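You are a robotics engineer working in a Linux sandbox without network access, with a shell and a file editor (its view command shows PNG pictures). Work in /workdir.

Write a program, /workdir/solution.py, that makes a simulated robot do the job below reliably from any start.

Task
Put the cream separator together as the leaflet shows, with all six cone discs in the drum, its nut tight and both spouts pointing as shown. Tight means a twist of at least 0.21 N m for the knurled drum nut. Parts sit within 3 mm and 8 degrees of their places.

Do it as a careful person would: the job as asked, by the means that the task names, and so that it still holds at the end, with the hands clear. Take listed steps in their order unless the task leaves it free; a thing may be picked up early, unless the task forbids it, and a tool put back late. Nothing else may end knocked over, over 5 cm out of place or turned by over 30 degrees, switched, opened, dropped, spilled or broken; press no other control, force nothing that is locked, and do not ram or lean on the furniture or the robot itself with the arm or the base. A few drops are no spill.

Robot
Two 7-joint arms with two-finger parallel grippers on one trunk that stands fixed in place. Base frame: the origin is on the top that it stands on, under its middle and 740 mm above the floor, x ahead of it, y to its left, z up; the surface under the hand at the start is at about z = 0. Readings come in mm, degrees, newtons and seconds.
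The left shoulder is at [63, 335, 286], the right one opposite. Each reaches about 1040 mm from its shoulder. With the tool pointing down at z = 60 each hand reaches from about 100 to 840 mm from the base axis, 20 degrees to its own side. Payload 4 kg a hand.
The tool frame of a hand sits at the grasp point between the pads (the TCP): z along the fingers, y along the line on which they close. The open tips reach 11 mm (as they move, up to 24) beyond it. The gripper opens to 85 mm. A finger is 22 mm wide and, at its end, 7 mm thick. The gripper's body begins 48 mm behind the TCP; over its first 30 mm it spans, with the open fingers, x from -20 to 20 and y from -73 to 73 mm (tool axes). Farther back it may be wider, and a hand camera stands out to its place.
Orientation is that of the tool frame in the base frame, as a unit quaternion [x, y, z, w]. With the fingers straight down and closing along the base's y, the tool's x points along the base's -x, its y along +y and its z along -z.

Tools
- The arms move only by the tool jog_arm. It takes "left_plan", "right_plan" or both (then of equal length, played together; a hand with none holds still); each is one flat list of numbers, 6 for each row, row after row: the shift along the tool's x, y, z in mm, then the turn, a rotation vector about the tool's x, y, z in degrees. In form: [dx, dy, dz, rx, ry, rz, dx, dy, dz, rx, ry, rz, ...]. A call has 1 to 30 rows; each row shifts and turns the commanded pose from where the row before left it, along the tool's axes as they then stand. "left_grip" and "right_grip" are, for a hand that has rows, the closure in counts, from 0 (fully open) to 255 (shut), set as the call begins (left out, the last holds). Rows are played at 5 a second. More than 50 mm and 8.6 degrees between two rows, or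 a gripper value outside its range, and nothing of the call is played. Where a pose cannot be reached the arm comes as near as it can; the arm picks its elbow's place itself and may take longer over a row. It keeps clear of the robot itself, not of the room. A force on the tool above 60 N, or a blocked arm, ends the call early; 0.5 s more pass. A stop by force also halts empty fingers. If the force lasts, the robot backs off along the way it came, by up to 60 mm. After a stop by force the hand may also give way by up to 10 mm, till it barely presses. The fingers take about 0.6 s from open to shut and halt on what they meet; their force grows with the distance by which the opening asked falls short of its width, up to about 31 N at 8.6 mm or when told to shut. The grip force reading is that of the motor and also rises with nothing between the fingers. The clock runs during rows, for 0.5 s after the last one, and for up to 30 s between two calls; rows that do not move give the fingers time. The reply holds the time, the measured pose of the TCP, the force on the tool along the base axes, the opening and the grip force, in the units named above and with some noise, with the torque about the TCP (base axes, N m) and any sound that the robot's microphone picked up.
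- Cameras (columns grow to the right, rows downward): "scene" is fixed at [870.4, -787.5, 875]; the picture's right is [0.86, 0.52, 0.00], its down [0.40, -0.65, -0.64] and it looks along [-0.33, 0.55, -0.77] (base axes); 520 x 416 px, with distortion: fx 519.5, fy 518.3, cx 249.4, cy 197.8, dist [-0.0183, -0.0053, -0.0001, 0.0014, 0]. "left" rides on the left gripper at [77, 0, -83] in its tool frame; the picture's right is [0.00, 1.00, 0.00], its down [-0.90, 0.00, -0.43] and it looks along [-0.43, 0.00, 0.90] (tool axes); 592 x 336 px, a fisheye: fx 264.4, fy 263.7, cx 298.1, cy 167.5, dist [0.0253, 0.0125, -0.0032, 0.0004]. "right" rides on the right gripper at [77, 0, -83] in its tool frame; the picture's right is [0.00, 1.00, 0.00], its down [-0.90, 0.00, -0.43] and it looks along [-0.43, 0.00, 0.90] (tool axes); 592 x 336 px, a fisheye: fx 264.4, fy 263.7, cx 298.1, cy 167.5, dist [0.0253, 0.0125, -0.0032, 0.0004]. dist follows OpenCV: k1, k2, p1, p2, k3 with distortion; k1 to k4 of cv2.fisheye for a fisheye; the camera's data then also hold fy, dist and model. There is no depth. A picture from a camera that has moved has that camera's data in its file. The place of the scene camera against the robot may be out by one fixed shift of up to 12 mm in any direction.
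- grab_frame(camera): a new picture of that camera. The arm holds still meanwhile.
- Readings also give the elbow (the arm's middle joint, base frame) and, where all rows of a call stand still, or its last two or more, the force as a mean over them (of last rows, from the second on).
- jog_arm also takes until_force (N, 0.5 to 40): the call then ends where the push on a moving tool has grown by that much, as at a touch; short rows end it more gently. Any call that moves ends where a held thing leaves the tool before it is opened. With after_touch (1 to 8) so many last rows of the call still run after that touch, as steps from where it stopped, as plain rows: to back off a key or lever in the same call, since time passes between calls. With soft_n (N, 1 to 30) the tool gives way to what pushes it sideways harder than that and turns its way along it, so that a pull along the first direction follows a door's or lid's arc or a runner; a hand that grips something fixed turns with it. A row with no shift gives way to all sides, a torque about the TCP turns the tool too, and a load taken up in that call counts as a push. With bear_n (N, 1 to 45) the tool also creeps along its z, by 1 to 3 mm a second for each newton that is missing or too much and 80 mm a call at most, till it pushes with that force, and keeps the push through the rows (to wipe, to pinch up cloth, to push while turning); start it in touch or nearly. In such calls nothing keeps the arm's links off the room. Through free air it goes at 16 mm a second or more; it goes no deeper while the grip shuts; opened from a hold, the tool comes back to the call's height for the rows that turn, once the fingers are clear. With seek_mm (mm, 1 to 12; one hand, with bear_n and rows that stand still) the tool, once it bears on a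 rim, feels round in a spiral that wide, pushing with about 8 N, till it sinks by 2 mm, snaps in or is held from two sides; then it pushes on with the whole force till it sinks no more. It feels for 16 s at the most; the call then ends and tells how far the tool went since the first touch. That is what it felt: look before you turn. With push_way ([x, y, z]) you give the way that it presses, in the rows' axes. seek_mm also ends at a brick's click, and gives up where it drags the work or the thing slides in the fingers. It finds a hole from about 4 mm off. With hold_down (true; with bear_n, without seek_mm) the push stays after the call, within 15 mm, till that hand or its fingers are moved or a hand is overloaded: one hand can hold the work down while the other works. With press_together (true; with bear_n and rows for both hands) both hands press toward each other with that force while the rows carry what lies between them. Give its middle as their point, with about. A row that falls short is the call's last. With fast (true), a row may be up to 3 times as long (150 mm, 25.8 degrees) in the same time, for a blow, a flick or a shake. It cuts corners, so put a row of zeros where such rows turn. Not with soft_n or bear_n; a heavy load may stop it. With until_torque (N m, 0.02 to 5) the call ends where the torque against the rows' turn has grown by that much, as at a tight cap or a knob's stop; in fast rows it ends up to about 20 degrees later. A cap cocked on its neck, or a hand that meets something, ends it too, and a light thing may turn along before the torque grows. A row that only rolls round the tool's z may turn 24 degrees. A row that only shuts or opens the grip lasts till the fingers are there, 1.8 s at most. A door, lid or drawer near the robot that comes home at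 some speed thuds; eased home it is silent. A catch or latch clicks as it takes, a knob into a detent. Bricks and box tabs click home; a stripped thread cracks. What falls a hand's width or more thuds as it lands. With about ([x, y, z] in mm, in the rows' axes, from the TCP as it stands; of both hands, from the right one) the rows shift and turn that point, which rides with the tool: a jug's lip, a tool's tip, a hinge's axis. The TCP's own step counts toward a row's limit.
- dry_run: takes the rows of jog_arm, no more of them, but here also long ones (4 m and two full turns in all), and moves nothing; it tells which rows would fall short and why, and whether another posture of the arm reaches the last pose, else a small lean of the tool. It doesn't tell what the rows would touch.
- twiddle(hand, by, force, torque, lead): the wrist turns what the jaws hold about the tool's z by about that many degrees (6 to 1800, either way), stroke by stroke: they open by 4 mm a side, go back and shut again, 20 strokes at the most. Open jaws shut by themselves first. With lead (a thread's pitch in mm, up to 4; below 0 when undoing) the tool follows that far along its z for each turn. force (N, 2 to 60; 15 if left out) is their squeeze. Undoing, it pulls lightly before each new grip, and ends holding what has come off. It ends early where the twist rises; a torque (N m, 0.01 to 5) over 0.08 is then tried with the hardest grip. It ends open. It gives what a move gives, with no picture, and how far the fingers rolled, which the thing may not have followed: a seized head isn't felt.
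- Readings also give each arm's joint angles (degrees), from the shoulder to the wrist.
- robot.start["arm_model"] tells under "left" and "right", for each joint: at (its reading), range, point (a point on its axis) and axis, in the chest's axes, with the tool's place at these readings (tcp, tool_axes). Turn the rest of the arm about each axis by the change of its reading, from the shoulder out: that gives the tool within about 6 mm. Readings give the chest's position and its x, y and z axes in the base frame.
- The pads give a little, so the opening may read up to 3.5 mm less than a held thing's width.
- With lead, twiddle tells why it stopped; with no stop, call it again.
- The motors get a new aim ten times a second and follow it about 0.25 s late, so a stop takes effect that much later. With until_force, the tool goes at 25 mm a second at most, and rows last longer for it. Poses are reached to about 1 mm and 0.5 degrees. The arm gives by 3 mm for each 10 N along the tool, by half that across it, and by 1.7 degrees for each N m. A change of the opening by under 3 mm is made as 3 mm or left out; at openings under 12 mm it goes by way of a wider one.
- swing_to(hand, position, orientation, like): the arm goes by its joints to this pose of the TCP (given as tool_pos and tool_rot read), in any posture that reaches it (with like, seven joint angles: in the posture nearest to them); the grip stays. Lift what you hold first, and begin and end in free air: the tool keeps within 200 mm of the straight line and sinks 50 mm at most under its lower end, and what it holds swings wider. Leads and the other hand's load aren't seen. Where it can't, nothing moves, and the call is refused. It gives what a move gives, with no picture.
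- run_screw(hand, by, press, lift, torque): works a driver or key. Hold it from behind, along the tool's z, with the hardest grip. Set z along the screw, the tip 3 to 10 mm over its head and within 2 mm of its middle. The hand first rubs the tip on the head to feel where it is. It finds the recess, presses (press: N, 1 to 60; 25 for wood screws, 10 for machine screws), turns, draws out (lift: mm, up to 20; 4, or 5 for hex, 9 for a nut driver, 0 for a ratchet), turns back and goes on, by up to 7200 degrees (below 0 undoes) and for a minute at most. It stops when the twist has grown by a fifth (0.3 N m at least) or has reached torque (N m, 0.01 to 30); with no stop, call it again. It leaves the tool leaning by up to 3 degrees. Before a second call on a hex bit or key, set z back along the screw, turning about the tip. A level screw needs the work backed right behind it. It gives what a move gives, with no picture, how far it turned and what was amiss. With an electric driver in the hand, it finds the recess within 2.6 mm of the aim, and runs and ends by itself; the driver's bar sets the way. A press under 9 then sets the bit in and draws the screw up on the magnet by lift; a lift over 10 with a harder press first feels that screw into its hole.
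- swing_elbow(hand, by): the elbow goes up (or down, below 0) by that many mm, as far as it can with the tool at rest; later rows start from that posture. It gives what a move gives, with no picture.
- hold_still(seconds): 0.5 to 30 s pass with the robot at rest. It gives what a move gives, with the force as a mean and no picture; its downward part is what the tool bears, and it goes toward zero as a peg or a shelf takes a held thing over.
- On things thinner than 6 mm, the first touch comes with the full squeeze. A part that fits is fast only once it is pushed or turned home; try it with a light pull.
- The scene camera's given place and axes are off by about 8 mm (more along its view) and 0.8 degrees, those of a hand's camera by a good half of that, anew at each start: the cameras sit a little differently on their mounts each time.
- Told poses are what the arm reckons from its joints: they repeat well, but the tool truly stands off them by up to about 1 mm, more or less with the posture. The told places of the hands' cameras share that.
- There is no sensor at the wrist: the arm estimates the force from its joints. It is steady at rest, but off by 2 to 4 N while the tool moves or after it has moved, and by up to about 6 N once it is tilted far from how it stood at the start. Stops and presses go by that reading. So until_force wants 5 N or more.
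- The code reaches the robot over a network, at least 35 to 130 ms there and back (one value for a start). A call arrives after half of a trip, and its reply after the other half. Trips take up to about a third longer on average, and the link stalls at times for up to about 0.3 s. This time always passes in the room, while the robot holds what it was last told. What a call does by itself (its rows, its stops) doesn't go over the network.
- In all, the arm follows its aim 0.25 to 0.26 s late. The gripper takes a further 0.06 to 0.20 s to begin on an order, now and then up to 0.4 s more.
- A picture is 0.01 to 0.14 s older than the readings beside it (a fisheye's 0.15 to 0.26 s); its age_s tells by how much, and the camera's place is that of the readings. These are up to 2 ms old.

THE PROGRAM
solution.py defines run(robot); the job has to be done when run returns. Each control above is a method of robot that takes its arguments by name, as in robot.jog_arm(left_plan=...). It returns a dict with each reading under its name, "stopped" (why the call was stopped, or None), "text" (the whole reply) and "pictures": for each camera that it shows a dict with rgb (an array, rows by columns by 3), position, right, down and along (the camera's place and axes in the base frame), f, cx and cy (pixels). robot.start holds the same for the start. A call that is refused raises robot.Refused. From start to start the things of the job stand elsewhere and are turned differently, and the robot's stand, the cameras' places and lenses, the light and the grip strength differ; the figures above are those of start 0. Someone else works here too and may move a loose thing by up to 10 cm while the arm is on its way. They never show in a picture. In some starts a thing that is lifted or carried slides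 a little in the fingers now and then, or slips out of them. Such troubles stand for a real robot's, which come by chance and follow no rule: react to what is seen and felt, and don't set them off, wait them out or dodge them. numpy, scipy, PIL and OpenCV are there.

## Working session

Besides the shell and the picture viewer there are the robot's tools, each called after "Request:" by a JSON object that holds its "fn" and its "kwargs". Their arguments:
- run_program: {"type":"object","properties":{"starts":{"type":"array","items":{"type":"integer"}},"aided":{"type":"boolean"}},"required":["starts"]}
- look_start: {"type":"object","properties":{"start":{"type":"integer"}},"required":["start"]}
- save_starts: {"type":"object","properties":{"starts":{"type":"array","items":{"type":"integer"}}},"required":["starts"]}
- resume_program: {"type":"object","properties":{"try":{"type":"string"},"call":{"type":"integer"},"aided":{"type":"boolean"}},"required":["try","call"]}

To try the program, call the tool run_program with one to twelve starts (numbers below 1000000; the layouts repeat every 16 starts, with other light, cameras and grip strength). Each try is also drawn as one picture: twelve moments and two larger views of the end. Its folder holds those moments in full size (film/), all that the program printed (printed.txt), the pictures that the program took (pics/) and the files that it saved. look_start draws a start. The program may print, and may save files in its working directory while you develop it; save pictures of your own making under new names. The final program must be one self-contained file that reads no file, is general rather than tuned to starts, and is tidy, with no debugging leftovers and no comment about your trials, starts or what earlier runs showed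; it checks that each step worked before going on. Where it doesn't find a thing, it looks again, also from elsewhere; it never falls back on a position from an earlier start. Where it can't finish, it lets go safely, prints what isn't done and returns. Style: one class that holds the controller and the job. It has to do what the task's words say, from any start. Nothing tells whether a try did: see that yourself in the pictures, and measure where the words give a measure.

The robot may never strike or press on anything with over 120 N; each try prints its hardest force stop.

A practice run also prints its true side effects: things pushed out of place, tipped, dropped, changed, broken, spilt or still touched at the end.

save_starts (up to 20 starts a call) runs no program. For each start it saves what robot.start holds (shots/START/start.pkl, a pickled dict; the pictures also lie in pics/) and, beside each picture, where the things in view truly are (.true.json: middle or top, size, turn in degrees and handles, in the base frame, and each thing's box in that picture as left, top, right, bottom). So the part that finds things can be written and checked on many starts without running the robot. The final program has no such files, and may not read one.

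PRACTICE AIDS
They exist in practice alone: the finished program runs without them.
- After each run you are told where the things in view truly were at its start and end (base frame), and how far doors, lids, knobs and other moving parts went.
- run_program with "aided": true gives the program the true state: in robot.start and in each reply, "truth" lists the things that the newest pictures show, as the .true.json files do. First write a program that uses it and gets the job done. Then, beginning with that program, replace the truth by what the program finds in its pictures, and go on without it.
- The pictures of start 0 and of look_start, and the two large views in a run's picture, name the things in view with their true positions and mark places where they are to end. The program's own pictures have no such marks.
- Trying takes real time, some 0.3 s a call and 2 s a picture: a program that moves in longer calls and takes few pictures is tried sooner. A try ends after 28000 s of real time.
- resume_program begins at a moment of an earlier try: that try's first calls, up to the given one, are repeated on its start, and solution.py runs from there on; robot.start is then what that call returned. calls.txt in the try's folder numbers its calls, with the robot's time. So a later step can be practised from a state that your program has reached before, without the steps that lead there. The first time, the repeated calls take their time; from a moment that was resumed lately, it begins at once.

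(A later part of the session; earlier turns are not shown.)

```bash
cd /workdir/runs; cut -c1-230 033_start17/log.txt | head -120
```

```text
  fit stand 0.57 [550.1 -83.8   0.2] z[-0.  0.] yaw 89.1
  fit stand 0.22 [ 372.  -390.3   -0. ] z[ 0. -0.] yaw -90.1
  fit stand 0.25 [ 353.  -392.6    0. ] z[-0.  0.] yaw -88.9
  fit stand 0.23 [ 345.7 -315.7   -0. ] z[0. 0.] yaw 92.8
  cal right 0.62 [-4.04  1.36  2.01] [ 0.08  0.25 -0.05] [549.7 -84.6   0.2] z[ 0. -0.] yaw 88.8 ['T[550.0, -74.0, 62.0] y89.0 t0 z[0.0, 124.0]']
  cal left 0.58 [ 1.43 -0.38 -9.44] [-0.43 -0.11 -0.16] [549.3 -85.2   0.2] z[ 0. -0.] yaw 88.8 ['T[550.0, -74.0, 62.0] y89.0 t0 z[0.0, 124.0]']
  fit full rack 0.77 [ 561.7 -313.9   -0.2] z[ 0. -0.] yaw -0.6
  fit tray 0.76 [521.7 240.7  -0.2] z[-0.  0.] yaw -0.2
  fit leaflet 0.18 [ 707.  -359.7   -0.1] z[0. 0.] yaw 0.3
  fit leaflet 0.18 [ 706.  -257.1   -0.1] z[ 0. -0.] yaw 0.6
  fit leaflet 0.20 [ 725.4 -226.7    0. ] z[-0.  0.] yaw -1.7
  fit leaflet 0.17 [ 707.4 -326.2   -0.1] z[ 0. -0.] yaw 0.3
  fit leaflet 0.17 [ 706.  -360.5   -0.1] z[0. 0.] yaw 0.2
  fit leaflet 0.78 [ 327.2 -351.    -0. ] z[0. 0.] yaw 0.6
  fit skim milk spout 0.74 [627.7 200.1  10. ] z[0. 0.] yaw -90.2
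  fit cream spout 0.64 [522.1 160.4  10. ] z[0. 0.] yaw 91.6
  fit milk tank 0.49 [372.6 363.4   8.5] z[-9.8  5.6] yaw -179.3
  fit milk tank 0.31 [ 359.9 -214.6    8.1] z[-6.6  6.5] yaw 135.0
  fit milk tank 0.26 [ 374.5 -414.2    7.7] z[-11.7   0.4] yaw 179.9
  fit milk tank 0.30 [ 334.3 -357.7   -0. ] z[ 0. -0.] yaw -45.0
  fit milk tank 0.80 [373.6 363.    8.2] z[-9.6  5.7] yaw 134.7
  fit float chamber 0.64 [599.9 349.1   9.9] z[0. 0.] yaw 45.0
  fit crank 0.81 [446.5 115.4  20.5] z[ 0.3 57.3] yaw 179.7
  fit float 0.88 [ 412.6 -362.2    9.9] z[-0.  0.] yaw 0.0
  fit drum hood 0.81 [694.9 -22.6   0.1] z[0. 0.] yaw 0.0
  fit drum bottom 0.74 [ 557.  -478.5    0. ] z[ 0. -0.] yaw -45.0
  fit drum nut 0.64 [ 445.4 -483.3    0. ] z[-0. -0.] yaw -45.0
== snap 48 t=109.7 cpu=39 survey
-- 0 crank
  plan left merit 52.8 wide 26 [424.9 136.4  42.4] z[-26.9   0.1] yaw -0.3
  fit crank 0.89 [447.7 115.4  20.5] z[ 0.  57.3] yaw 180.0
  moved 1.2  loc p0050_l_crank ['T[422.0, 150.0, 21.0] y90.0 t90 z[10.0, 32.0]']
  push short -0.4 off [-0.5 -0.4 -0.4] F [0.5, 0.4, -0.4] n 52
  picked l pos [425.5, 137.2, 74.7] open 7.9 34.5 q [23, 48, 5, 84, -13, 74, -12] elb 0 n 55
  held 0.54 d [ 0.3  0.2 -0.2] [-0.   0.1  0. ] open 7.9 p0057_l_crank ['T[552.0, 44.0, 48.0] y89.0 t0 z[10.0, 86.0]'] [551.2  10.5  74.9]
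  stand 0.62 d [ 1.4  0.9 -0.1] yaw 89.0 ['T[550.0, -74.0, 62.0] y89.0 t0 z[0.0, 124.0]']
  push short 1.4 off [0.6 1.4 0.1] F [0.9, 3.1, -0.6] n 59
  stand 0.61 d [ 0.1 -0.2 -0.1] yaw 88.9 ['T[550.0, -74.0, 62.0] y89.0 t0 z[0.0, 124.0]']
  check 0.68 [-0.1 -0.4  0.8] z[ 2.  -0.1] yaw 0.5 p0062_l_crank ['T[552.0, -1.0, 47.0] y89.0 t2 z[8.0, 87.0]']
== snap 62 t=138.2 cpu=40 crank
-- 1 drum bottom
  plan right merit 53.0 wide 34 [ 557.  -478.5   81.6] z[-0.  0.] yaw -15.0
  fit drum bottom 0.77 [ 558.  -479.9    0. ] z[ 0. -0.] yaw -45.0
  moved 1.7  loc p0065_r_drum_bottom ['T[558.0, -480.0, 42.0] y-127.0 t0 z[0.0, 83.0]']
  push short -0.2 off [ 0.3 -0.3 -0.2] F [-1.2, -0.6, -0.5] n 67
  picked r pos [558.8, -480.4, 114.2] open 15.6 34.9 q [-12, 39, 7, 87, -6, 53, 6] elb -2 n 69
  held 0.53 d [0.3 0.1 0. ] [ 0.2 -0.1 -0. ] open 15.6 p0071_r_drum_bottom ['T[550.0, -85.0, 179.0] y-85.0 t0 z[137.0, 221.0]'] [549.6 -83.9 137.2]
  stand 0.51 d [-1. -0. -0.] yaw 88.8 ['T[550.0, -74.0, 62.0] y89.0 t0 z[0.0, 124.0]']
  push short 1.7 off [0.5 0.1 1.7] F [-0.9, -1.7, -0.4] n 74
  stand 0.53 d [-0.3 -0.1  0. ] yaw 88.7 ['T[550.0, -74.0, 62.0] y89.0 t0 z[0.0, 124.0]']
  check 0.64 [-0.3 -0.2  0.6] z[ 0.1 -0.4] yaw 0.0 p0077_r_drum_bottom ['T[550.0, -85.0, 154.0] y-84.0 t0 z[112.0, 195.0]']
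== snap 77 t=158.7 cpu=40 drum bottom
-- 2 sealing ring
  plan right merit 53.2 wide 74 [ 521.7 -313.5   33.6] z[-0.  0.] yaw 14.4
  fit sealing ring 0.78 [ 523.7 -314.7   21.8] z[ 0. -0.] yaw -0.6
  moved 2.4  loc p0079_r_sealing_ring ['T[523.0, -315.0, 24.0] y90.0 t0 z[22.0, 26.0]']
  push short 0.9 off [-0.2  0.3  0.9] F [0.0, 1.4, -1.1] n 81
  ring 55.9 55.9 p0104_r_sealing_ring ['T[523.0, -315.0, 40.0] y89.0 t0 z[38.0, 42.0]']
  picked r pos [523.0, -315.0, 81.5] open 55.9 0.1 q [2, 36, 0, 101, 0, 42, 12] elb 0 n 105
  held 0.56 d [-0.3 -0.4  0.1] [-0. -0.  0.] open 55.9 p0107_r_sealing_ring ['T[550.0, -84.0, 212.0] y102.0 t0 z[210.0, 214.0]'] [549.8 -83.7 210. ]
  stand 0.52 d [ 0.2  0.  -0.1] yaw 88.7 ['T[550.0, -74.0, 62.0] y89.0 t0 z[0.0, 124.0]']
  push short -0.7 off [-0.1  0.3 -0.7] F [0.9, -0.2, 1.4] n 110
  stand 0.53 d [ 0.   0.2 -0.1] yaw 88.7 ['T[550.0, -74.0, 62.0] y89.0 t0 z[0.0, 124.0]']
  check 0.62 [ 0.3  0.4 -0.1] z[0.3 0.3] yaw -0.0 p0113_r_sealing_ring ['T[550.0, -85.0, 130.0] y102.0 t0 z[128.0, 132.0]']
== snap 113 t=195.9 cpu=41 sealing ring
-- 3 cone disc
  plan right merit 53.4 wide 66 [ 602.6 -229.4   39.2] z[-0.  0.] yaw 14.4
  fit cone disc 0.83 [ 603.8 -229.9   20.7] z[ 0. -0.] yaw -0.6
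  moved 1.3  loc p0115_r_cone_disc ['T[604.0, -230.0, 29.0] y90.0 t0 z[21.0, 37.0]']
  push short -1.1 off [ 0.4 -0.7 -1.1] F [0.6, -0.8, 0.0] n 117
  picked r pos [603.2, -229.8, 71.7] open 46.0 34.6 q [9, 46, 0, 81, 0, 51, 4] elb -1 n 120
  held 0.57 d [-0.4 -0.1  0.8] [ 0.2 -0.4  0. ] open 46.0 p0122_r_cone_disc ['T[550.0, -85.0, 217.0] y102.0 t1 z[209.0, 226.0]'] [550.  -84.4 209. ]
  stand 0.54 d [-0.1 -0.1  0. ] yaw 88.6 ['T[550.0, -74.0, 62.0] y89.0 t0 z[0.0, 124.0]']
  push short -0.2 off [ 0.2 -0.9 -0.2] F [0.9, -1.0, -1.1] n 124
  stand 0.55 d [-0.1  0.  -0.1] yaw 88.6 ['T[550.0, -74.0, 62.0] y89.0 t0 z[0.0, 124.0]']
  check 0.82 [-0.3  0.1 -0.5] z[ 0.2 -0.5] yaw 0.0 p0127_r_cone_disc ['T[550.0, -85.0, 140.0] y102.0 t0 z[132.0, 148.0]']
== snap 127 t=214.9 cpu=41 cone disc
-- 4 cone disc
  plan right merit 53.4 wide 66 [ 601.7 -314.4   39.2] z[-0.  0.] yaw -0.6
  fit cone disc 0.81 [ 603.  -314.9   20.8] z[ 0. -0.] yaw -0.6
  moved 1.4  loc p0129_r_cone_disc ['T[603.0, -315.0, 29.0] y90.0 t0 z[21.0, 37.0]']
  push short -0.1 off [-0.8  0.1 -0.1] F [-0.6, -0.4, -0.7] n 131
  picked r pos [602.8, -314.6, 70.9] open 47.5 34.9 q [3, 45, 3, 83, -3, 50, 0] elb -1 n 134
  held 0.56 d [-0.5 -0.5  0.7] [-0.2 -1.  -0. ] open 47.5 p0136_r_cone_disc ['T[549.0, -85.0, 217.0] y118.0 t1 z[209.0, 226.0]'] [548.4 -84.1 208.8]
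  stand 0.60 d [-0.2 -0.2  0. ] yaw 88.6 ['T[550.0, -74.0, 62.0] y89.0 t0 z[0.0, 124.0]']
  push short -0.2 off [-0.3  0.  -0.2] F [0.1, 0.2, -0.7] n 138
  stand 0.53 d [ 0.1  0.  -0.1] yaw 88.6 ['T[550.0, -74.0, 62.0] y89.0 t0 z[0.0, 124.0]']
  check 0.77 [-0.2  0.2  0.2] z[ 0.1 -0.5] yaw 0.0 p0141_r_cone_disc ['T[550.0, -85.0, 146.0] y113.0 t1 z[137.0, 154.0]']
== snap 141 t=234.4 cpu=42 cone disc
-- 5 cone disc
  plan right merit 53.3 wide 66 [ 600.8 -399.4   39.2] z[-0.  0.] yaw -0.6
  fit cone disc 0.84 [ 602.7 -399.9   20.8] z[ 0. -0.] yaw -0.6
  moved 2.0  loc p0143_r_cone_disc ['T[603.0, -400.0, 29.0] y90.0 t0 z[21.0, 37.0]']
  push short 0.0 off [-0.2  0.3  0. ] F [-1.2, 1.4, -0.3] n 145
  picked r pos [602.7, -400.0, 71.5] open 47.5 34.7 q [-4, 45, 4, 83, -3, 50, 9] elb -2 n 147
  held 0.57 d [-0.7 -0.3  0.7] [-0.3 -1.3 -0. ] open 47.5 p0149_r_cone_disc ['T[548.0, -86.0, 219.0] y118.0 t1 z[211.0, 228.0]'] [548.2 -86.2 210.8]
  stand 0.57 d [ 0.2 -0.3  0. ] yaw 88.5 ['T[550.0, -74.0, 62.0] y89.0 t0 z[0.0, 124.0]']
  push short -0.7 off [ 0.3  0.2 -0.7] F [-1.1, 0.3, -0.8] n 151
  stand 0.53 d [-0.3  0.2  0. ] yaw 88.5 ['T[550.0, -74.0, 62.0] y89.0 t0 z[0.0, 124.0]']
  check 0.73 [-0.2 -0.2  0.1] z[ 0.4 -0.7] yaw 0.0 p0154_r_cone_disc ['T[551.0, -85.0, 150.0] y117.0 t1 z[142.0, 158.0]']
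== snap 154 t=253.1 cpu=42 cone disc
-- 6 cone disc
  plan right merit 53.4 wide 66 [ 682.6 -230.2   39.2] z[-0.  0.] yaw 14.4
  fit cone disc 0.85 [ 683.1 -230.5   20.8] z[ 0. -0.] yaw -0.6
  moved 0.6  loc p0156_r_cone_disc ['T[684.0, -231.0, 29.0] y90.0 t0 z[21.0, 37.0]']
  push short -0.7 off [-0.   0.  -0.7] F [-1.5, 0.1, -0.8] n 158
  picked r pos [683.1, -230.5, 71.5] open 46.0 34.7 q [9, 55, 0, 60, 0, 63, 5] elb -1 n 160
  held 0.55 d [-0.   0.1  0.8] [ 0.3 -0.7  0. ] open 46.0 p0162_r_cone_disc ['T[550.0, -85.0, 218.0] y102.0 t1 z[209.0, 226.0]'] [549.2 -84.7 209.2]
  stand 0.54 d [0.4 0.4 0. ] yaw 88.6 ['T[550.0, -74.0, 62.0] y89.0 t0 z[0.0, 124.0]']
  push short 0.2 off [-0.3 -0.5  0.2] F [0.8, 1.6, -0.7] n 165
  stand 0.57 d [-0.2 -0.1 -0.1] yaw 88.7 ['T[550.0, -74.0, 62.0] y89.0 t0 z[0.0, 124.0]']
  check 0.65 [-0.1  0.3  0.6] z[ 0.5 -0.3] yaw 0.0 p0168_r_cone_disc ['T[550.0, -85.0, 156.0] y102.0 t1 z[147.0, 164.0]']
== snap 168 t=272.2 cpu=42 cone disc
-- 7 cone disc
  plan right merit 51.7 wide 66 [ 681.7 -315.2   39.2] z[-0.  0.] yaw -0.6
  fit cone disc 0.87 [ 682.8 -315.2   20.8] z[ 0. -0.] yaw -0.6
  moved 1.1  loc p0170_r_cone_disc ['T[683.0, -316.0, 29.0] y90.0 t0 z[21.0, 37.0]']
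  push short -0.3 off [ 0.  -0.2 -0.3] F [-1.6, 0.9, -0.8] n 172
  picked r pos [683.2, -315.3, 71.1] open 47.5 34.3 q [2, 55, 3, 62, -3, 62, 0] elb -2 n 174
  held 0.56 d [-0.1  0.2  0.9] [ 0.2 -0.4  0. ] open 47.5 p0176_r_cone_disc ['T[549.0, -84.0, 216.0] y117.0 t0 z[208.0, 225.0]'] [548.9 -84.1 208. ]
```

```bash
cd /workdir/runs; sed -n '/^-- 11/,/^-- 13/p' 033_start16/log.txt | cut -c1-230; echo; echo 18; tail -n +14 033_start18/log.txt | cut -c1-200 | head -50
```

```text
-- 11 skim milk spout
  plan right merit 44.3 wide 85 [662.1  85.9  87.1] z[8.8 4.6] yaw 27.7
  fit skim milk spout 0.12 [674.5  74.1  10. ] z[0. 0.] yaw -96.2
  loc p0246_r_skim_milk_spout ['T[623.0, 102.0, 44.0] y39.0 t0 z[10.0, 78.0]']
Trying again: the skim milk spout is no longer where it was.
  trouble r pos [661.5, 85.8, 112.7] open 84.8 0.1 q [36, 61, 4, 40, -3, 68, -5] elb 1 n 246
    ['T[623.0, 102.0, 44.0] y39.0 t0 z[10.0, 78.0]']
== snap 246 t=488.1 cpu=39 trouble
-- 11 skim milk spout
  fit skim milk spout 0.77 [621.2 125.7  10.1] z[0. 0.] yaw -90.6
  plan right merit 45.9 wide 85 [621.9 126.4  87.2] z[7.1 7. ] yaw 44.4
  fit skim milk spout 0.77 [620.7 125.7  10.2] z[0. 0.] yaw -90.9
  moved 1.0  loc p0254_r_skim_milk_spout ['T[623.0, 102.0, 44.0] y39.0 t0 z[10.0, 78.0]']
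  push short -0.1 off [-0.4 -0.2 -0.1] F [-1.9, 0.1, 1.9] n 256
   ![257] stopped in row 1 (right hand): the held thing left the tool; the commanded pose is now the measured one
Trying again: the fingers did not close on the skim milk spout.
  trouble r pos [622.1, 126.1, 114.1] open 85.2 0.0 q [38, 60, 0, 44, -1, 65, 5] elb 2 n 259
    ['T[606.0, 138.0, 44.0] y58.0 t0 z[10.0, 78.0]']
== snap 259 t=513.4 cpu=43 trouble
-- 11 skim milk spout
  plan right merit 46.4 wide 85 [621.5 126.4  87.3] z[7.1 6.9] yaw 44.1
  fit skim milk spout 0.15 [608.8 137.1  10.1] z[0. 0.] yaw -94.6
  loc p0261_r_skim_milk_spout ['T[606.0, 138.0, 44.0] y58.0 t0 z[10.0, 78.0]']
Trying again: the skim milk spout is no longer where it was.
  trouble r pos [621.4, 126.5, 114.1] open 85.2 0.0 q [38, 60, 0, 44, -1, 65, 5] elb 2 n 261
    ['T[606.0, 138.0, 44.0] y58.0 t0 z[10.0, 78.0]']
== snap 261 t=514.8 cpu=43 trouble
-- 11 skim milk spout
  fit skim milk spout 0.73 [597.1 158.7  10. ] z[ 0. -0.] yaw -71.5
  plan right merit 45.9 wide 85 [597.8 159.5  87.1] z[6.6 7.5] yaw 48.5
  fit skim milk spout 0.54 [597.5 159.1  10.4] z[0. 0.] yaw -84.0
  moved 21.5  loc p0269_r_skim_milk_spout ['T[606.0, 138.0, 44.0] y58.0 t0 z[10.0, 78.0]']
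  plan right merit 46.3 wide 85 [598.3 159.7  87.5] z[8.  5.8] yaw 36.0
  fit skim milk spout 0.67 [597.1 159.3  10.4] z[0. 0.] yaw -71.7
  moved 21.3  loc p0271_r_skim_milk_spout ['T[606.0, 138.0, 44.0] y58.0 t0 z[10.0, 78.0]']
  plan right merit 46.4 wide 85 [597.8 160.1  87.5] z[6.6 7.4] yaw 48.3
  fit skim milk spout 0.61 [597.2 159.4  10.5] z[0. 0.] yaw -77.0
  moved 9.1  loc p0273_r_skim_milk_spout ['T[606.0, 138.0, 44.0] y58.0 t0 z[10.0, 78.0]']
Trying again: no hand can take the skim milk spout as it lies.
  trouble r pos [598.3, 160.0, 114.7] open 85.2 0.2 q [40, 61, -2, 41, 1, 67, 5] elb 2 n 273
    ['T[606.0, 138.0, 44.0] y58.0 t0 z[10.0, 78.0]']
== snap 273 t=537.5 cpu=48 trouble
-- 11 skim milk spout
  plan right merit 46.5 wide 85 [598.  160.1  87.6] z[7.3 6.8] yaw 43.0
  fit skim milk spout 0.62 [597.3 159.4  10.6] z[0. 0.] yaw -89.5
  moved 22.1  loc p0275_r_skim_milk_spout ['T[606.0, 138.0, 44.0] y58.0 t0 z[10.0, 78.0]']
  plan right merit 46.4 wide 85 [598.  160.1  87.7] z[7.  7.1] yaw 45.5
  fit skim milk spout 0.62 [597.3 159.4  10.6] z[0. 0.] yaw -89.3
  moved 0.4  loc p0277_r_skim_milk_spout ['T[606.0, 138.0, 44.0] y58.0 t0 z[10.0, 78.0]']
  push short -0.8 off [-0.6 -0.4 -0.8] F [-1.2, 0.6, 0.2] n 279
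  picked r pos [597.6, 160.6, 121.5] open 77.5 36.6 q [41, 60, -2, 41, 1, 68, 3] elb 2 n 283
  held 0.48 d [-0.2 -0.   0. ] [-0.1 -0.5 -0.1] open 77.5 p0285_r_skim_milk_spout ['T[547.0, -196.0, 242.0] y109.0 t0 z[208.0, 276.0]'] [ 524.4 -189.6  208.3]
  stand 0.46 d [-0.1  0.6 -0. ] yaw 91.0 ['T[526.0, -178.0, 62.0] y91.0 t0 z[0.0, 124.0]']
  push short 1.5 off [0.9 0.2 1.5] F [0.6, 0.7, 4.3] n 287
  stand 0.53 d [0.1 0.1 0.1] yaw 91.1 ['T[526.0, -178.0, 62.0] y91.0 t0 z[0.0, 124.0]']
  check 0.53 [0.5 0.  0.3] z[ 0.1 -0. ] yaw 2.5 p0290_r_skim_milk_spout ['T[549.0, -196.0, 134.0] y109.0 t0 z[100.0, 168.0]']
== snap 290 t=560.1 cpu=50 skim milk spout
-- 12 cream spout
  plan right merit 53.3 wide 85 [554.   49.8  59.4] z[-0. -0.] yaw 44.8
  fit cream spout 0.64 [554.   51.4  10.2] z[0. 0.] yaw 95.4
  moved 10.2  loc p0292_r_cream_spout ['T[554.0, 74.0, 31.0] y145.0 t0 z[10.0, 52.0]']
  plan right merit 53.4 wide 85 [554.   51.4  59.6] z[-0. -0.] yaw 35.4
  fit cream spout 0.67 [554.1  51.4  10.2] z[0. 0.] yaw 95.4
  moved 0.2  loc p0294_r_cream_spout ['T[554.0, 74.0, 31.0] y145.0 t0 z[10.0, 52.0]']
  push short -0.4 off [ 0.3  0.1 -0.4] F [-1.1, -1.4, 2.4] n 296
  picked r pos [554.6, 52.1, 92.4] open 78.8 36.2 q [39, 53, 4, 61, -3, 64, 0] elb 1 n 298
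  held 0.53 d [ 0.4  0.3 -0.1] [-0.2 -0.2 -0.1] open 78.8 p0300_r_cream_spout ['T[545.0, -176.0, 231.0] y91.0 t0 z[210.0, 253.0]'] [ 525.8 -189.   210.7]
  stand 0.36 d [0.4 0.1 0. ] yaw 91.2 ['T[526.0, -178.0, 62.0] y91.0 t0 z[0.0, 124.0]']
  push short 1.6 off [0.7 0.9 1.6] F [0.9, 0.2, 6.0] n 302
  stand 0.43 d [ 0.1 -0.5 -0. ] yaw 91.1 ['T[526.0, -178.0, 62.0] y91.0 t0 z[0.0, 124.0]']
  check 0.60 [0.7 0.7 0.2] z[0.3 0.3] yaw 0.2 p0305_r_cream_spout ['T[545.0, -174.0, 183.0] y91.0 t0 z[162.0, 204.0]']
== snap 305 t=580.5 cpu=53 cream spout
-- 13 float chamber

18
  fit leaflet 0.71 [ 365.6 -410.2    0. ] z[0. 0.] yaw -0.5
  fit skim milk spout 0.71 [633.5  71.   10.1] z[ 0. -0.] yaw -99.6
  fit cream spout 0.60 [523.4  49.5  10.1] z[-0.  0.] yaw 82.2
  fit milk tank 0.83 [482.4 270.3   9.9] z[0. 0.] yaw 45.0
  fit float chamber 0.65 [699.3 280.6   7.7] z[1.9 6.4] yaw 44.8
  fit crank 0.62 [442.9  18.5  20.7] z[ 7.  56.9] yaw 173.0
  fit float 0.87 [ 586.6 -603.8    0. ] z[-0.  0.] yaw 0.0
  fit drum hood 0.57 [ 420.3 -445.3    9.7] z[-0.  0.] yaw -135.0
  fit drum hood 0.57 [ 420.2 -445.2    9.7] z[-0.  0.] yaw -135.0
  fit drum hood 0.57 [ 420.2 -445.2    9.7] z[-0.  0.] yaw -135.0
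  fit drum hood 0.57 [ 420.2 -445.2    9.7] z[-0.  0.] yaw -135.0
  fit drum bottom 0.29 [ 405.7 -446.8    7.9] z[ 20.3 -21. ] yaw -45.3
  fit drum bottom 0.29 [ 412.7 -439.2   10. ] z[-0.  0.] yaw -0.0
  fit drum bottom 0.31 [ 413.6 -439.5   10. ] z[0. 0.] yaw -0.0
  fit drum bottom 0.44 [ 357.3 -523.8    5.5] z[-20.4   0. ] yaw 180.0
  fit drum bottom 0.31 [ 367.6 -524.7    8.5] z[-30.2   0.1] yaw 180.0
  fit drum bottom 0.30 [ 417.5 -452.3    9.7] z[-0.  0.] yaw 45.0
  fit drum bottom 0.31 [ 418.7 -444.1    9.7] z[0. 0.] yaw -0.0
  fit drum bottom 0.27 [ 405.  -444.4    9.7] z[-0.  0.] yaw 0.0
  fit drum bottom 0.28 [ 403.5 -449.2    8.2] z[ 21.8 -20.4] yaw -44.4
  fit drum bottom 0.43 [ 357.9 -523.7    5.5] z[-20.4  -0.6] yaw -179.7
  fit drum bottom 0.32 [ 368.9 -524.9    7.5] z[-30.1   0.1] yaw 179.9
  fit drum bottom 0.43 [ 422.3 -446.1   -0. ] z[ 0. -0.] yaw 0.0
  fit drum bottom 0.36 [ 566.2 -270.8    3.7] z[-11.8  -7.2] yaw -136.4
  fit drum bottom 0.33 [ 332.1 -629.     3.6] z[-9.3 10.1] yaw 134.8
  fit drum bottom 0.36 [ 566.5 -270.7    3.7] z[-11.9  -7.4] yaw -136.3
  fit drum bottom 0.35 [ 566.7 -270.7    3.6] z[-11.4  -7.9] yaw -136.1
  fit drum bottom 0.23 [ 562.1 -265.8    6. ] z[ 16.2 -15.1] yaw -44.6
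  fit drum bottom 0.21 [ 561.  -275.5    5.8] z[14.7 15.7] yaw 45.4
  fit drum bottom 0.24 [ 561.7 -266.4    5.4] z[ 16.5 -15.2] yaw -44.5
  fit drum bottom 0.29 [ 338.1 -607.1    0. ] z[ 0. -0.] yaw 180.0
Traceback (most recent call last):
  File "solution.py", line 1492, in guarded
    try: f()
         ~^^
  File "solution.py", line 1410, in run
    self.survey()
    ~~~~~~~~~~~^^
  File "solution.py", line 1466, in survey
    def survey(s): s.tag = 'survey'; super().survey(); s.snap('survey')
                                     ~~~~~~~~~~~~~~^^
  File "solution.py", line 1093, in survey
    pose = self.search(kind)
  File "solution.py", line 1060, in search
    raise LookupError(f'the {kind} is nowhere to be seen')
LookupError: the drum bottom is nowhere to be seen
== snap 112 t=254.9 cpu=72 error
```

```bash
cd /workdir/runs; sed -n '/^-- 12/,$p' 033_start22/log.txt | grep -v -E '^(== snap|  trouble|    \[)' | cut -c1-200 | head -75; echo; echo 24;  sed -n '/^-- 11/,/^-- 14/p' 033_start24/log.txt | grep -v -E '^(== snap|  trouble|    \[)'| cut -c1-200
```

```text
-- 12 cream spout
  plan right merit 53.4 wide 85 [525.3  47.9  59.5] z[-0.  0.] yaw 34.0
  fit cream spout 0.75 [526.5  48.6  10.3] z[0. 0.] yaw 92.7
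  moved 3.6  loc p0243_r_cream_spout ['T[527.0, 72.0, 31.0] y143.0 t0 z[10.0, 52.0]']
  push short -0.4 off [ 0.1 -0.1 -0.4] F [2.2, -2.0, -1.7] n 245
  picked r pos [526.6, 48.7, 91.7] open 78.8 20.0 q [41, 50, 4, 68, -4, 61, -3] elb 1 n 247
  held 0.56 d [-1.6 -0.2  0.8] [ 0.2 -2.3  0.1] open 78.5 p0249_r_cream_spout ['T[541.0, -172.0, 230.0] y76.0 t2 z[206.0, 253.0]'] [ 518.5 -179.6  209.5]
  stand 0.47 d [0.1 1.1 0.1] yaw 81.3 ['T[523.0, -171.0, 62.0] y81.0 t0 z[0.0, 124.0]']
  held 0.55 d [-0.1 -0.1  0.1] [ 0.1 -0.1 -0.1] open 78.5 p0251_r_cream_spout ['T[543.0, -172.0, 223.0] y76.0 t0 z[201.0, 244.0]'] [ 521.2 -180.4  201.6]
  stand 0.45 d [-0.1 -0.1  0. ] yaw 81.4 ['T[523.0, -171.0, 62.0] y81.0 t0 z[0.0, 124.0]']
  push short 2.2 off [0.3 0.  2.2] F [3.9, -1.3, 3.0] n 252
  stand 0.56 d [ 0.1 -1.2 -0.1] yaw 81.8 ['T[523.0, -171.0, 62.0] y81.0 t0 z[0.0, 124.0]']
  check 0.65 [0.3 1.  0.6] z[0.3 0.2] yaw -0.8 p0255_r_cream_spout ['T[543.0, -173.0, 183.0] y73.0 t0 z[162.0, 204.0]']
-- 13 float chamber
  plan left merit 45.9 wide 85 [648.  320.   57.6] z[ 8.9 -8.3] yaw 1.2
  fit float chamber 0.78 [646.5 312.4   6.4] z[1.4 8.4] yaw -90.2
  moved 1.2  loc p0258_l_float_chamber ['T[647.0, 316.0, 27.0] y11.0 t8 z[-1.0, 55.0]']
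  push short 0.6 off [ 0.5 -0.1  0.7] F [-0.3, 1.1, 1.0] n 260
   ![263] stopped in row 2 (left hand): the held thing left the tool; the commanded pose is now the measured one
Trying again: the float chamber did not come up.
-- 13 float chamber
  fit float chamber 0.59 [643.4 316.1   9.6] z[-1.4 13.8] yaw 90.4
  fit float chamber 0.59 [643.4 316.2   9.5] z[-1.6 13.8] yaw 90.4
  fit float chamber 0.55 [641.6 318.2   3.7] z[6.5 0.7] yaw -44.1
  fit float chamber 0.59 [643.4 316.1   9.6] z[-1.4 13.8] yaw 90.4
  plan left merit 46.4 wide 85 [643.2 328.4  59.3] z[ 11.3 -13.4] yaw 3.1
  fit float chamber 0.72 [643.6 317.2   6.4] z[0.6 8.3] yaw 90.3
  moved 7.8  loc p0270_l_float_chamber ['T[644.0, 321.0, 27.0] y11.0 t8 z[-1.0, 54.0]']
  plan left merit 46.4 wide 85 [645.2 324.6  57. ] z[ 9.3 -8.1] yaw 1.7
  fit float chamber 0.78 [643.6 316.9   6. ] z[0.7 8.2] yaw 90.2
  moved 0.7  loc p0272_l_float_chamber ['T[644.0, 321.0, 27.0] y11.0 t8 z[-1.0, 54.0]']
  push short -0.2 off [-0.1  0.8 -0.3] F [-0.4, -0.5, 0.2] n 274
Trying again: the float chamber did not come up.
-- 13 float chamber
  fit float chamber 0.58 [633.9 320.3   6.8] z[-0.1  8. ] yaw 44.7
  fit float chamber 0.58 [634.4 319.4   9.3] z[-2.9 13.2] yaw 90.9
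  fit float chamber 0.57 [634.2 319.9   7.5] z[-3.4 13.5] yaw 90.7
  fit float chamber 0.58 [634.6 319.8   8. ] z[-4.  12.6] yaw -89.3
  plan left merit 46.4 wide 85 [634.9 327.4  57.4] z[10.1 -7.9] yaw 1.4
  fit float chamber 0.76 [634.5 320.7   5.9] z[0.2 7.8] yaw 44.5
  moved 1.4  loc p0285_l_float_chamber ['T[635.0, 324.0, 27.0] y22.0 t7 z[-2.0, 55.0]']
  push short -0.7 off [-0.4  0.1 -0.7] F [0.2, -0.6, 0.1] n 287
   ![291] stopped in row 2 (left hand): the held thing left the tool; the commanded pose is now the measured one
Trying again: the float chamber did not come up.
-- 13 float chamber
  fit float chamber 0.61 [634.1 319.3   6.8] z[0.2 8.3] yaw 135.1
  plan left merit 46.4 wide 85 [635.3 326.8  57.4] z[ 9.8 -8.2] yaw 1.2
  fit float chamber 0.77 [635.1 320.1   6.5] z[0.2 7.9] yaw 135.0
  moved 1.3  loc p0298_l_float_chamber ['T[635.0, 323.0, 27.0] y22.0 t8 z[-2.0, 55.0]']
  push short -0.7 off [ 0.2  0.6 -0.8] F [-1.1, -0.3, -0.1] n 300
   ![302] stopped in row 1 (left hand): the held thing left the tool; the commanded pose is now the measured one
Trying again: the fingers did not close on the float chamber.
-- 13 float chamber
  plan left merit 46.5 wide 85 [636.3 327.2  57.1] z[ 9.8 -7.9] yaw 1.1
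  fit float chamber 0.20 [648.6 309.1   9.9] z[-0.  0.] yaw 134.7
  loc p0306_l_float_chamber ['T[640.0, 277.0, 31.0] y18.0 t0 z[10.0, 52.0]']
Trying again: the float chamber is no longer where it was.
-- 13 float chamber
  fit float chamber 0.58 [639.1 276.2   9.9] z[0. 0.] yaw 45.0
  fit float chamber 0.58 [639.3 276.2   9.9] z[0. 0.] yaw 90.0
  fit float chamber 0.58 [639.1 276.3   9.9] z[0. 0.] yaw 45.0
  fit float chamber 0.58 [639.1 276.2   9.9] z[0. 0.] yaw 45.0
  plan left merit 46.4 wide 85 [640.2 276.3  61. ] z[ 9.9 -0. ] yaw -0.0
  fit float chamber 0.78 [640.  276.3  10.1] z[0. 0.] yaw 45.0
  moved 0.9  loc p0312_l_float_chamber ['T[640.0, 277.0, 31.0] y18.0 t0 z[10.0, 52.0]']
  push short 0.3 off [0.1 0.2 0.3] F [-1.5, -0.6, -0.2] n 314
   ![315] stopped in row 1 (left hand): the held thing left the tool; the commanded pose is now the measured one
Trying again: the fingers did not close on the float chamber.
Traceback (most recent call last):
  File "solution.py", line 1492, in guarded
    try: f()
         ~^^
  File "solution.py", line 1411, in run
    self.assemble()
    ~~~~~~~~~~~~~^^

24
-- 11 skim milk spout
  plan right merit 46.4 wide 85 [645.6 105.4  86.8] z[7.6 6.5] yaw 40.5
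  fit skim milk spout 0.76 [644.9 104.8   9.8] z[0. 0.] yaw -94.4
  moved 0.3  loc p0262_r_skim_milk_spout ['T[645.0, 82.0, 44.0] y36.0 t0 z[10.0, 78.0]']
  push short -0.4 off [-0.2  0.1 -0.4] F [0.7, 0.7, 0.8] n 264
   ![266] stopped in row 2 (right hand): the held thing left the tool; the commanded pose is now the measured one
Trying again: the skim milk spout did not come up.
-- 11 skim milk spout
  fit skim milk spout 0.73 [643.4 109.4  10. ] z[0. 0.] yaw -89.5
  plan right merit 45.8 wide 85 [644.3 110.   87.2] z[8.6 5.1] yaw 30.5
  fit skim milk spout 0.64 [643.5 109.4  10.4] z[0. 0.] yaw -89.1
  moved 0.9  loc p0275_r_skim_milk_spout ['T[646.0, 87.0, 44.0] y41.0 t0 z[10.0, 78.0]']
  push short -0.7 off [-0.  -0.3 -0.7] F [0.6, 2.0, 3.0] n 277
  picked r pos [644.4, 110.1, 119.6] open 77.5 30.6 q [35, 61, -4, 39, 5, 69, -8] elb 1 n 280
  held 0.52 d [-0.5  0.   0.1] [-0.1 -0.5 -0.1] open 77.5 p0282_r_skim_milk_spout ['T[552.0, -202.0, 244.0] y83.0 t0 z[210.0, 278.0]'] [ 534.8 -186.6  210.2]
  stand 0.44 d [0.5 0.2 0. ] yaw 83.0 ['T[537.0, -175.0, 62.0] y83.0 t0 z[0.0, 124.0]']
   ![285] stopped in row 21 (right hand): touch
  push short 1.4 off [ 0.8 -0.9  1.4] F [-1.5, 2.3, 2.3] n 285
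  stand 0.52 d [-0.1 -0.3  0.1] yaw 83.1 ['T[537.0, -175.0, 62.0] y83.0 t0 z[0.0, 124.0]']
  check 0.56 [ 1.  -0.1  0.2] z[0.5 0.3] yaw -0.3 p0288_r_skim_milk_spout ['T[554.0, -202.0, 134.0] y83.0 t0 z[100.0, 168.0]']
-- 12 cream spout
  plan right merit 53.5 wide 85 [536.8  72.6  59.4] z[-0. -0.] yaw 41.9
  fit cream spout 0.68 [537.5  72.7  10.1] z[0. 0.] yaw 85.8
  moved 2.7  loc p0290_r_cream_spout ['T[541.0, 96.0, 31.0] y136.0 t0 z[10.0, 52.0]']
  push short 0.4 off [ 0.2 -0.9  0.4] F [0.8, 2.5, -0.8] n 292
  picked r pos [536.7, 72.6, 92.2] open 78.7 30.2 q [37, 54, -6, 61, 5, 65, -2] elb 1 n 296
  held 0.54 d [ 0.3 -0.1  0. ] [-0.1 -0.4  0.1] open 78.7 p0298_r_cream_spout ['T[558.0, -174.0, 231.0] y83.0 t0 z[210.0, 252.0]'] [ 537.2 -185.6  209.8]
  stand 0.41 d [ 0.  -0.1 -0. ] yaw 83.2 ['T[537.0, -175.0, 62.0] y83.0 t0 z[0.0, 124.0]']
  push short 1.6 off [0.5 0.3 1.6] F [-1.8, -0.3, 3.8] n 300
  stand 0.56 d [-0.4  0.4 -0. ] yaw 83.3 ['T[537.0, -175.0, 62.0] y83.0 t0 z[0.0, 124.0]']
  check 0.63 [ 0.7 -0.3  0.2] z[0.2 0.1] yaw -0.0 p0303_r_cream_spout ['T[557.0, -175.0, 183.0] y83.0 t0 z[162.0, 204.0]']
-- 13 float chamber
  plan left merit 40.3 wide 85 [714.9 326.2  57.7] z[ 7.4 -7.1] yaw 1.3
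  fit float chamber 0.61 [711.6 320.9   5.8] z[3. 7.] yaw -0.1
  moved 1.9  loc p0306_l_float_chamber ['T[713.0, 323.0, 26.0] y-91.0 t7 z[-2.0, 55.0]']
  push short 0.3 off [ 0.6 -0.2  0.3] F [-1.4, -1.4, 0.3] n 308
   ![310] stopped in row 1 (left hand): the held thing left the tool; the commanded pose is now the measured one
Trying again: the fingers did not close on the float chamber.
-- 13 float chamber
  plan left merit 40.8 wide 85 [715.3 327.1  56.5] z[ 7.  -6.9] yaw 1.1
  fit float chamber 0.10 [725.2 311.3   9.7] z[-0. -0.] yaw 0.1
  loc p0314_l_float_chamber ['T[716.0, 285.0, 27.0] y-106.0 t9 z[-3.0, 58.0]']
Trying again: the float chamber is no longer where it was.
-- 13 float chamber
  fit float chamber 0.57 [713.2 282.8   5.4] z[5.6 4.2] yaw 44.9
  fit float chamber 0.59 [712.5 282.5   7.8] z[6.9 4.8] yaw 90.3
  fit float chamber 0.59 [712.7 282.6   7.2] z[6.5 4.5] yaw 90.2
  fit float chamber 0.58 [712.8 282.5   6.7] z[6.3 4.6] yaw 44.7
  plan left merit 40.7 wide 85 [719.6 286.6  57.7] z[ 3.4 -4.5] yaw 0.5
  fit float chamber 0.60 [713.1 282.8   7.8] z[7.7 5.1] yaw 90.2
  moved 2.0  loc p0320_l_float_chamber ['T[716.0, 285.0, 27.0] y-106.0 t9 z[-3.0, 58.0]']
  push short -0.2 off [ 0.1 -0.3 -0.2] F [-1.6, -1.5, -0.1] n 322
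Trying again: the fingers did not close on the float chamber.
-- 13 float chamber
  plan left merit 40.5 wide 85 [721.  287.4  58.1] z[ 2.2 -5.1] yaw 0.4
  fit float chamber 0.12 [718.6 271.8   9.7] z[0. 0.] yaw 89.9
  loc p0327_l_float_chamber ['T[720.0, 247.0, 30.0] y-112.0 t15 z[-5.0, 65.0]']
Trying again: the float chamber is no longer where it was.
-- 13 float chamber
  fit float chamber 0.57 [714.1 246.7  11.1] z[14.8 -0.1] yaw 0.5
  fit float chamber 0.56 [714.6 246.5  10.2] z[19.1  0.6] yaw 47.3
  fit float chamber 0.57 [714.1 246.7  11.1] z[14.8 -0.1] yaw 90.4
  fit float chamber 0.56 [714.4 246.5  10.6] z[19.3  0.1] yaw 47.4
  plan left merit 35.6 wide 85 [728.2 246.3  60.2] z[-5.3 -2.4] yaw -14.3
  fit float chamber 0.58 [714.2 247.4  10.2] z[15.4 -0.1] yaw 1.0
  moved 1.9  loc p0333_l_float_chamber ['T[720.0, 247.0, 30.0] y-112.0 t15 z[-5.0, 65.0]']
  push short -0.6 off [ 0.3  0.2 -0.7] F [-0.9, -1.3, -0.3] n 335
  picked l pos [728.2, 246.5, 90.5] open 78.1 30.7 q [5, 68, 0, 28, -3, 88, 8] elb -2 n 339
  held 0.58 d [0.2 0.9 0.4] [-0.1  0.2 -0.1] open 78.1 p0341_l_float_chamber ['T[534.0, -186.0, 240.0] y-147.0 t1 z[219.0, 262.0]'] [ 534.1 -186.1  219.5]
  stand 0.58 d [ 0.8 -0.3  0. ] yaw 83.1 ['T[537.0, -175.0, 62.0] y83.0 t0 z[0.0, 124.0]']
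  push short 1.6 off [-0.1 -0.7  1.6] F [-1.0, -0.4, 1.9] n 344
  stand 0.54 d [-0.2 -0.6  0. ] yaw 83.2 ['T[537.0, -175.0, 62.0] y83.0 t0 z[0.0, 124.0]']
  check 0.60 [0.1 0.2 0.6] z[-0.4 -0.2] yaw 0.0 p0347_l_float_chamber ['T[536.0, -187.0, 219.0] y-147.0 t0 z[198.0, 240.0]']
-- 14 float
```

```bash
cd /workdir/runs; grep -B8 -A3 -m2 'Trying' 033_start28/log.txt | cut -c1-330; grep -h -E '^-- (10)' -A22 033_start22/log.txt | cut -c1-260;  grep -h -E '^-- (10)' -A16 033_start17/log.txt | cut -c1-260
```

```text
== snap 347 t=606.8 cpu=62 milk tank
-- 16 tap
  plan left merit 50.9 wide 40 [ 425.5 -133.7  111. ] z[-0.  0.] yaw -45.2
  fit tap 0.72 [ 423.5 -136.7    9.7] z[ 0. -0.] yaw -0.2
  moved 3.6  loc p0349_l_tap []
  push short -0.6 off [ 0.5 -0.  -0.6] F [-0.7, -2.4, -0.4] n 351
  picked l pos [422.6, -136.5, 143.1] open 21.2 32.5 q [24, 69, -81, 66, -112, -90, 135] elb -136 n 355
   ![356] left hand out of reach, approached as far as the arm can: row 8 (row 8: joint 6, 7 at its end (1 is at the shoulder); short by 18.0 mm and 0.0 degrees)
Trying again: the left arm was stopped on its way.
  trouble l pos [463.0, -75.7, 426.1] open 21.2 32.8 q [43, 44, -9, 17, -172, -117, 174] elb 4 n 356
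    []
== snap 356 t=622.5 cpu=63 trouble
-- 16 tap
   ![357] left hand out of reach, approached as far as the arm can: row 1 (row 1: joint 5, 6, 7 at its end (1 is at the shoulder); short by 14.0 mm and 0.0 degrees)
Trying again: the left arm was stopped on its way.
  trouble l pos [463.2, -74.9, 428.5] open 21.2 32.8 q [43, 44, -9, 16, -172, -118, 174] elb 3 n 357
    []
== snap 357 t=623.3 cpu=63 trouble
-- 10 drum nut
  plan right merit 27.1 wide 46 [ 470.7 -285.3   36.5] z[-2.4 -0.4] yaw -85.1
  fit drum nut 0.73 [ 471.4 -292.7    7.6] z[-0.9 30.5] yaw 90.6
  moved 1.4  loc p0198_r_drum_nut []
  push short -0.5 off [ 0.4 -0.1 -0.5] F [3.5, 0.3, -1.2] n 200
  picked r pos [472.1, -285.4, 69.2] open 26.6 20.1 q [15, 35, 14, 109, -14, 39, -76] elb -3 n 202
  held 0.73 d [-0.1 -0.4  0.2] [-0.1 -0.5  0. ] open 26.6 p0204_r_drum_nut [] [ 519.9 -181.   209.4]
  stand 0.70 d [-0.1 -0.2  0. ] yaw 81.0 ['T[523.0, -171.0, 62.0] y81.0 t0 z[0.0, 124.0]']
   ![207] stopped in row 5 (right hand): touch
  push short 9.9 off [ 0.  -0.1  9.9] F [4.0, -1.7, 0.2] n 207
  stand 0.61 d [1.  0.1 0. ] yaw 81.1 ['T[523.0, -171.0, 62.0] y81.0 t0 z[0.0, 124.0]']
   ![215] stopped in row 5 (right hand): the torque grew by the amount asked; the commanded pose is now the measured one
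   ![218] fingers rolled: 540.0 | strokes: 4
   ![219] fingers rolled: 540.0 | strokes: 4
   ![220] fingers rolled: 540.0 | strokes: 4
   ![221] fingers rolled: 504.0 | strokes: 5 | stopped: the twist at the wrist rose to the torque asked for
  stand 0.66 d [-0.4 -0.2 -0.1] yaw 81.1 ['T[523.0, -171.0, 62.0] y81.0 t0 z[0.0, 124.0]']
  check 0.82 [ 0.  -0.1 -0.1] z[-0.2 -0.4] yaw -0.0 p0224_r_drum_nut []
== snap 224 t=537.7 cpu=32 drum nut
-- 11 skim milk spout
  plan right merit 49.9 wide 85 [629.5  92.8  86.4] z[4.2 2.7] yaw 32.7
  fit skim milk spout 0.65 [629.2  93.4  10.1] z[0. 0.] yaw -78.5
  moved 15.7  loc p0226_r_skim_milk_spout ['T[632.0, 70.0, 44.0] y43.0 t0 z[10.0, 78.0]']
-- 10 drum nut
  plan right merit 53.5 wide 46 [ 445.4 -483.3   25.9] z[0. 0.] yaw -20.0
  fit drum nut 0.78 [ 447.3 -485.2   -0. ] z[ 0. -0.] yaw -45.0
  moved 2.8  loc p0214_r_drum_nut []
  push short 0.1 off [ 0.3 -1.2  0.1] F [-0.6, 0.2, -1.3] n 216
  picked r pos [447.4, -484.9, 58.7] open 26.8 34.5 q [-16, 35, 8, 111, -9, 34, 10] elb -2 n 219
  held 0.56 d [-1.2 -0.  -0.1] [ 0.  -0.8  0. ] open 26.8 p0221_r_drum_nut [] [547.9 -84.4 209.5]
  stand 0.56 d [-0.5  0.  -0. ] yaw 88.6 ['T[550.0, -74.0, 62.0] y89.0 t0 z[0.0, 124.0]']
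   ![224] stopped in row 5 (right hand): touch
  push short 10.2 off [ 0.7 -0.  10.2] F [0.3, 0.0, 0.1] n 224
   ![240] stopped in row 6 (right hand): the torque grew by the amount asked; the commanded pose is now the measured one
   ![243] fingers rolled: 540.0 | strokes: 6
   ![244] fingers rolled: 478.0 | strokes: 8
   ![245] fingers rolled: 135.0 | strokes: 4 | stopped: the twist at the wrist rose to the torque asked for
  stand 0.56 d [ 0.3  0.2 -0.1] yaw 88.7 ['T[550.0, -74.0, 62.0] y89.0 t0 z[0.0, 124.0]']
  check 0.81 [-0.3  0.  -0.1] z[-0.1 -0.4] yaw -0.0 p0248_r_drum_nut []
== snap 248 t=560.2 cpu=46 drum nut
```

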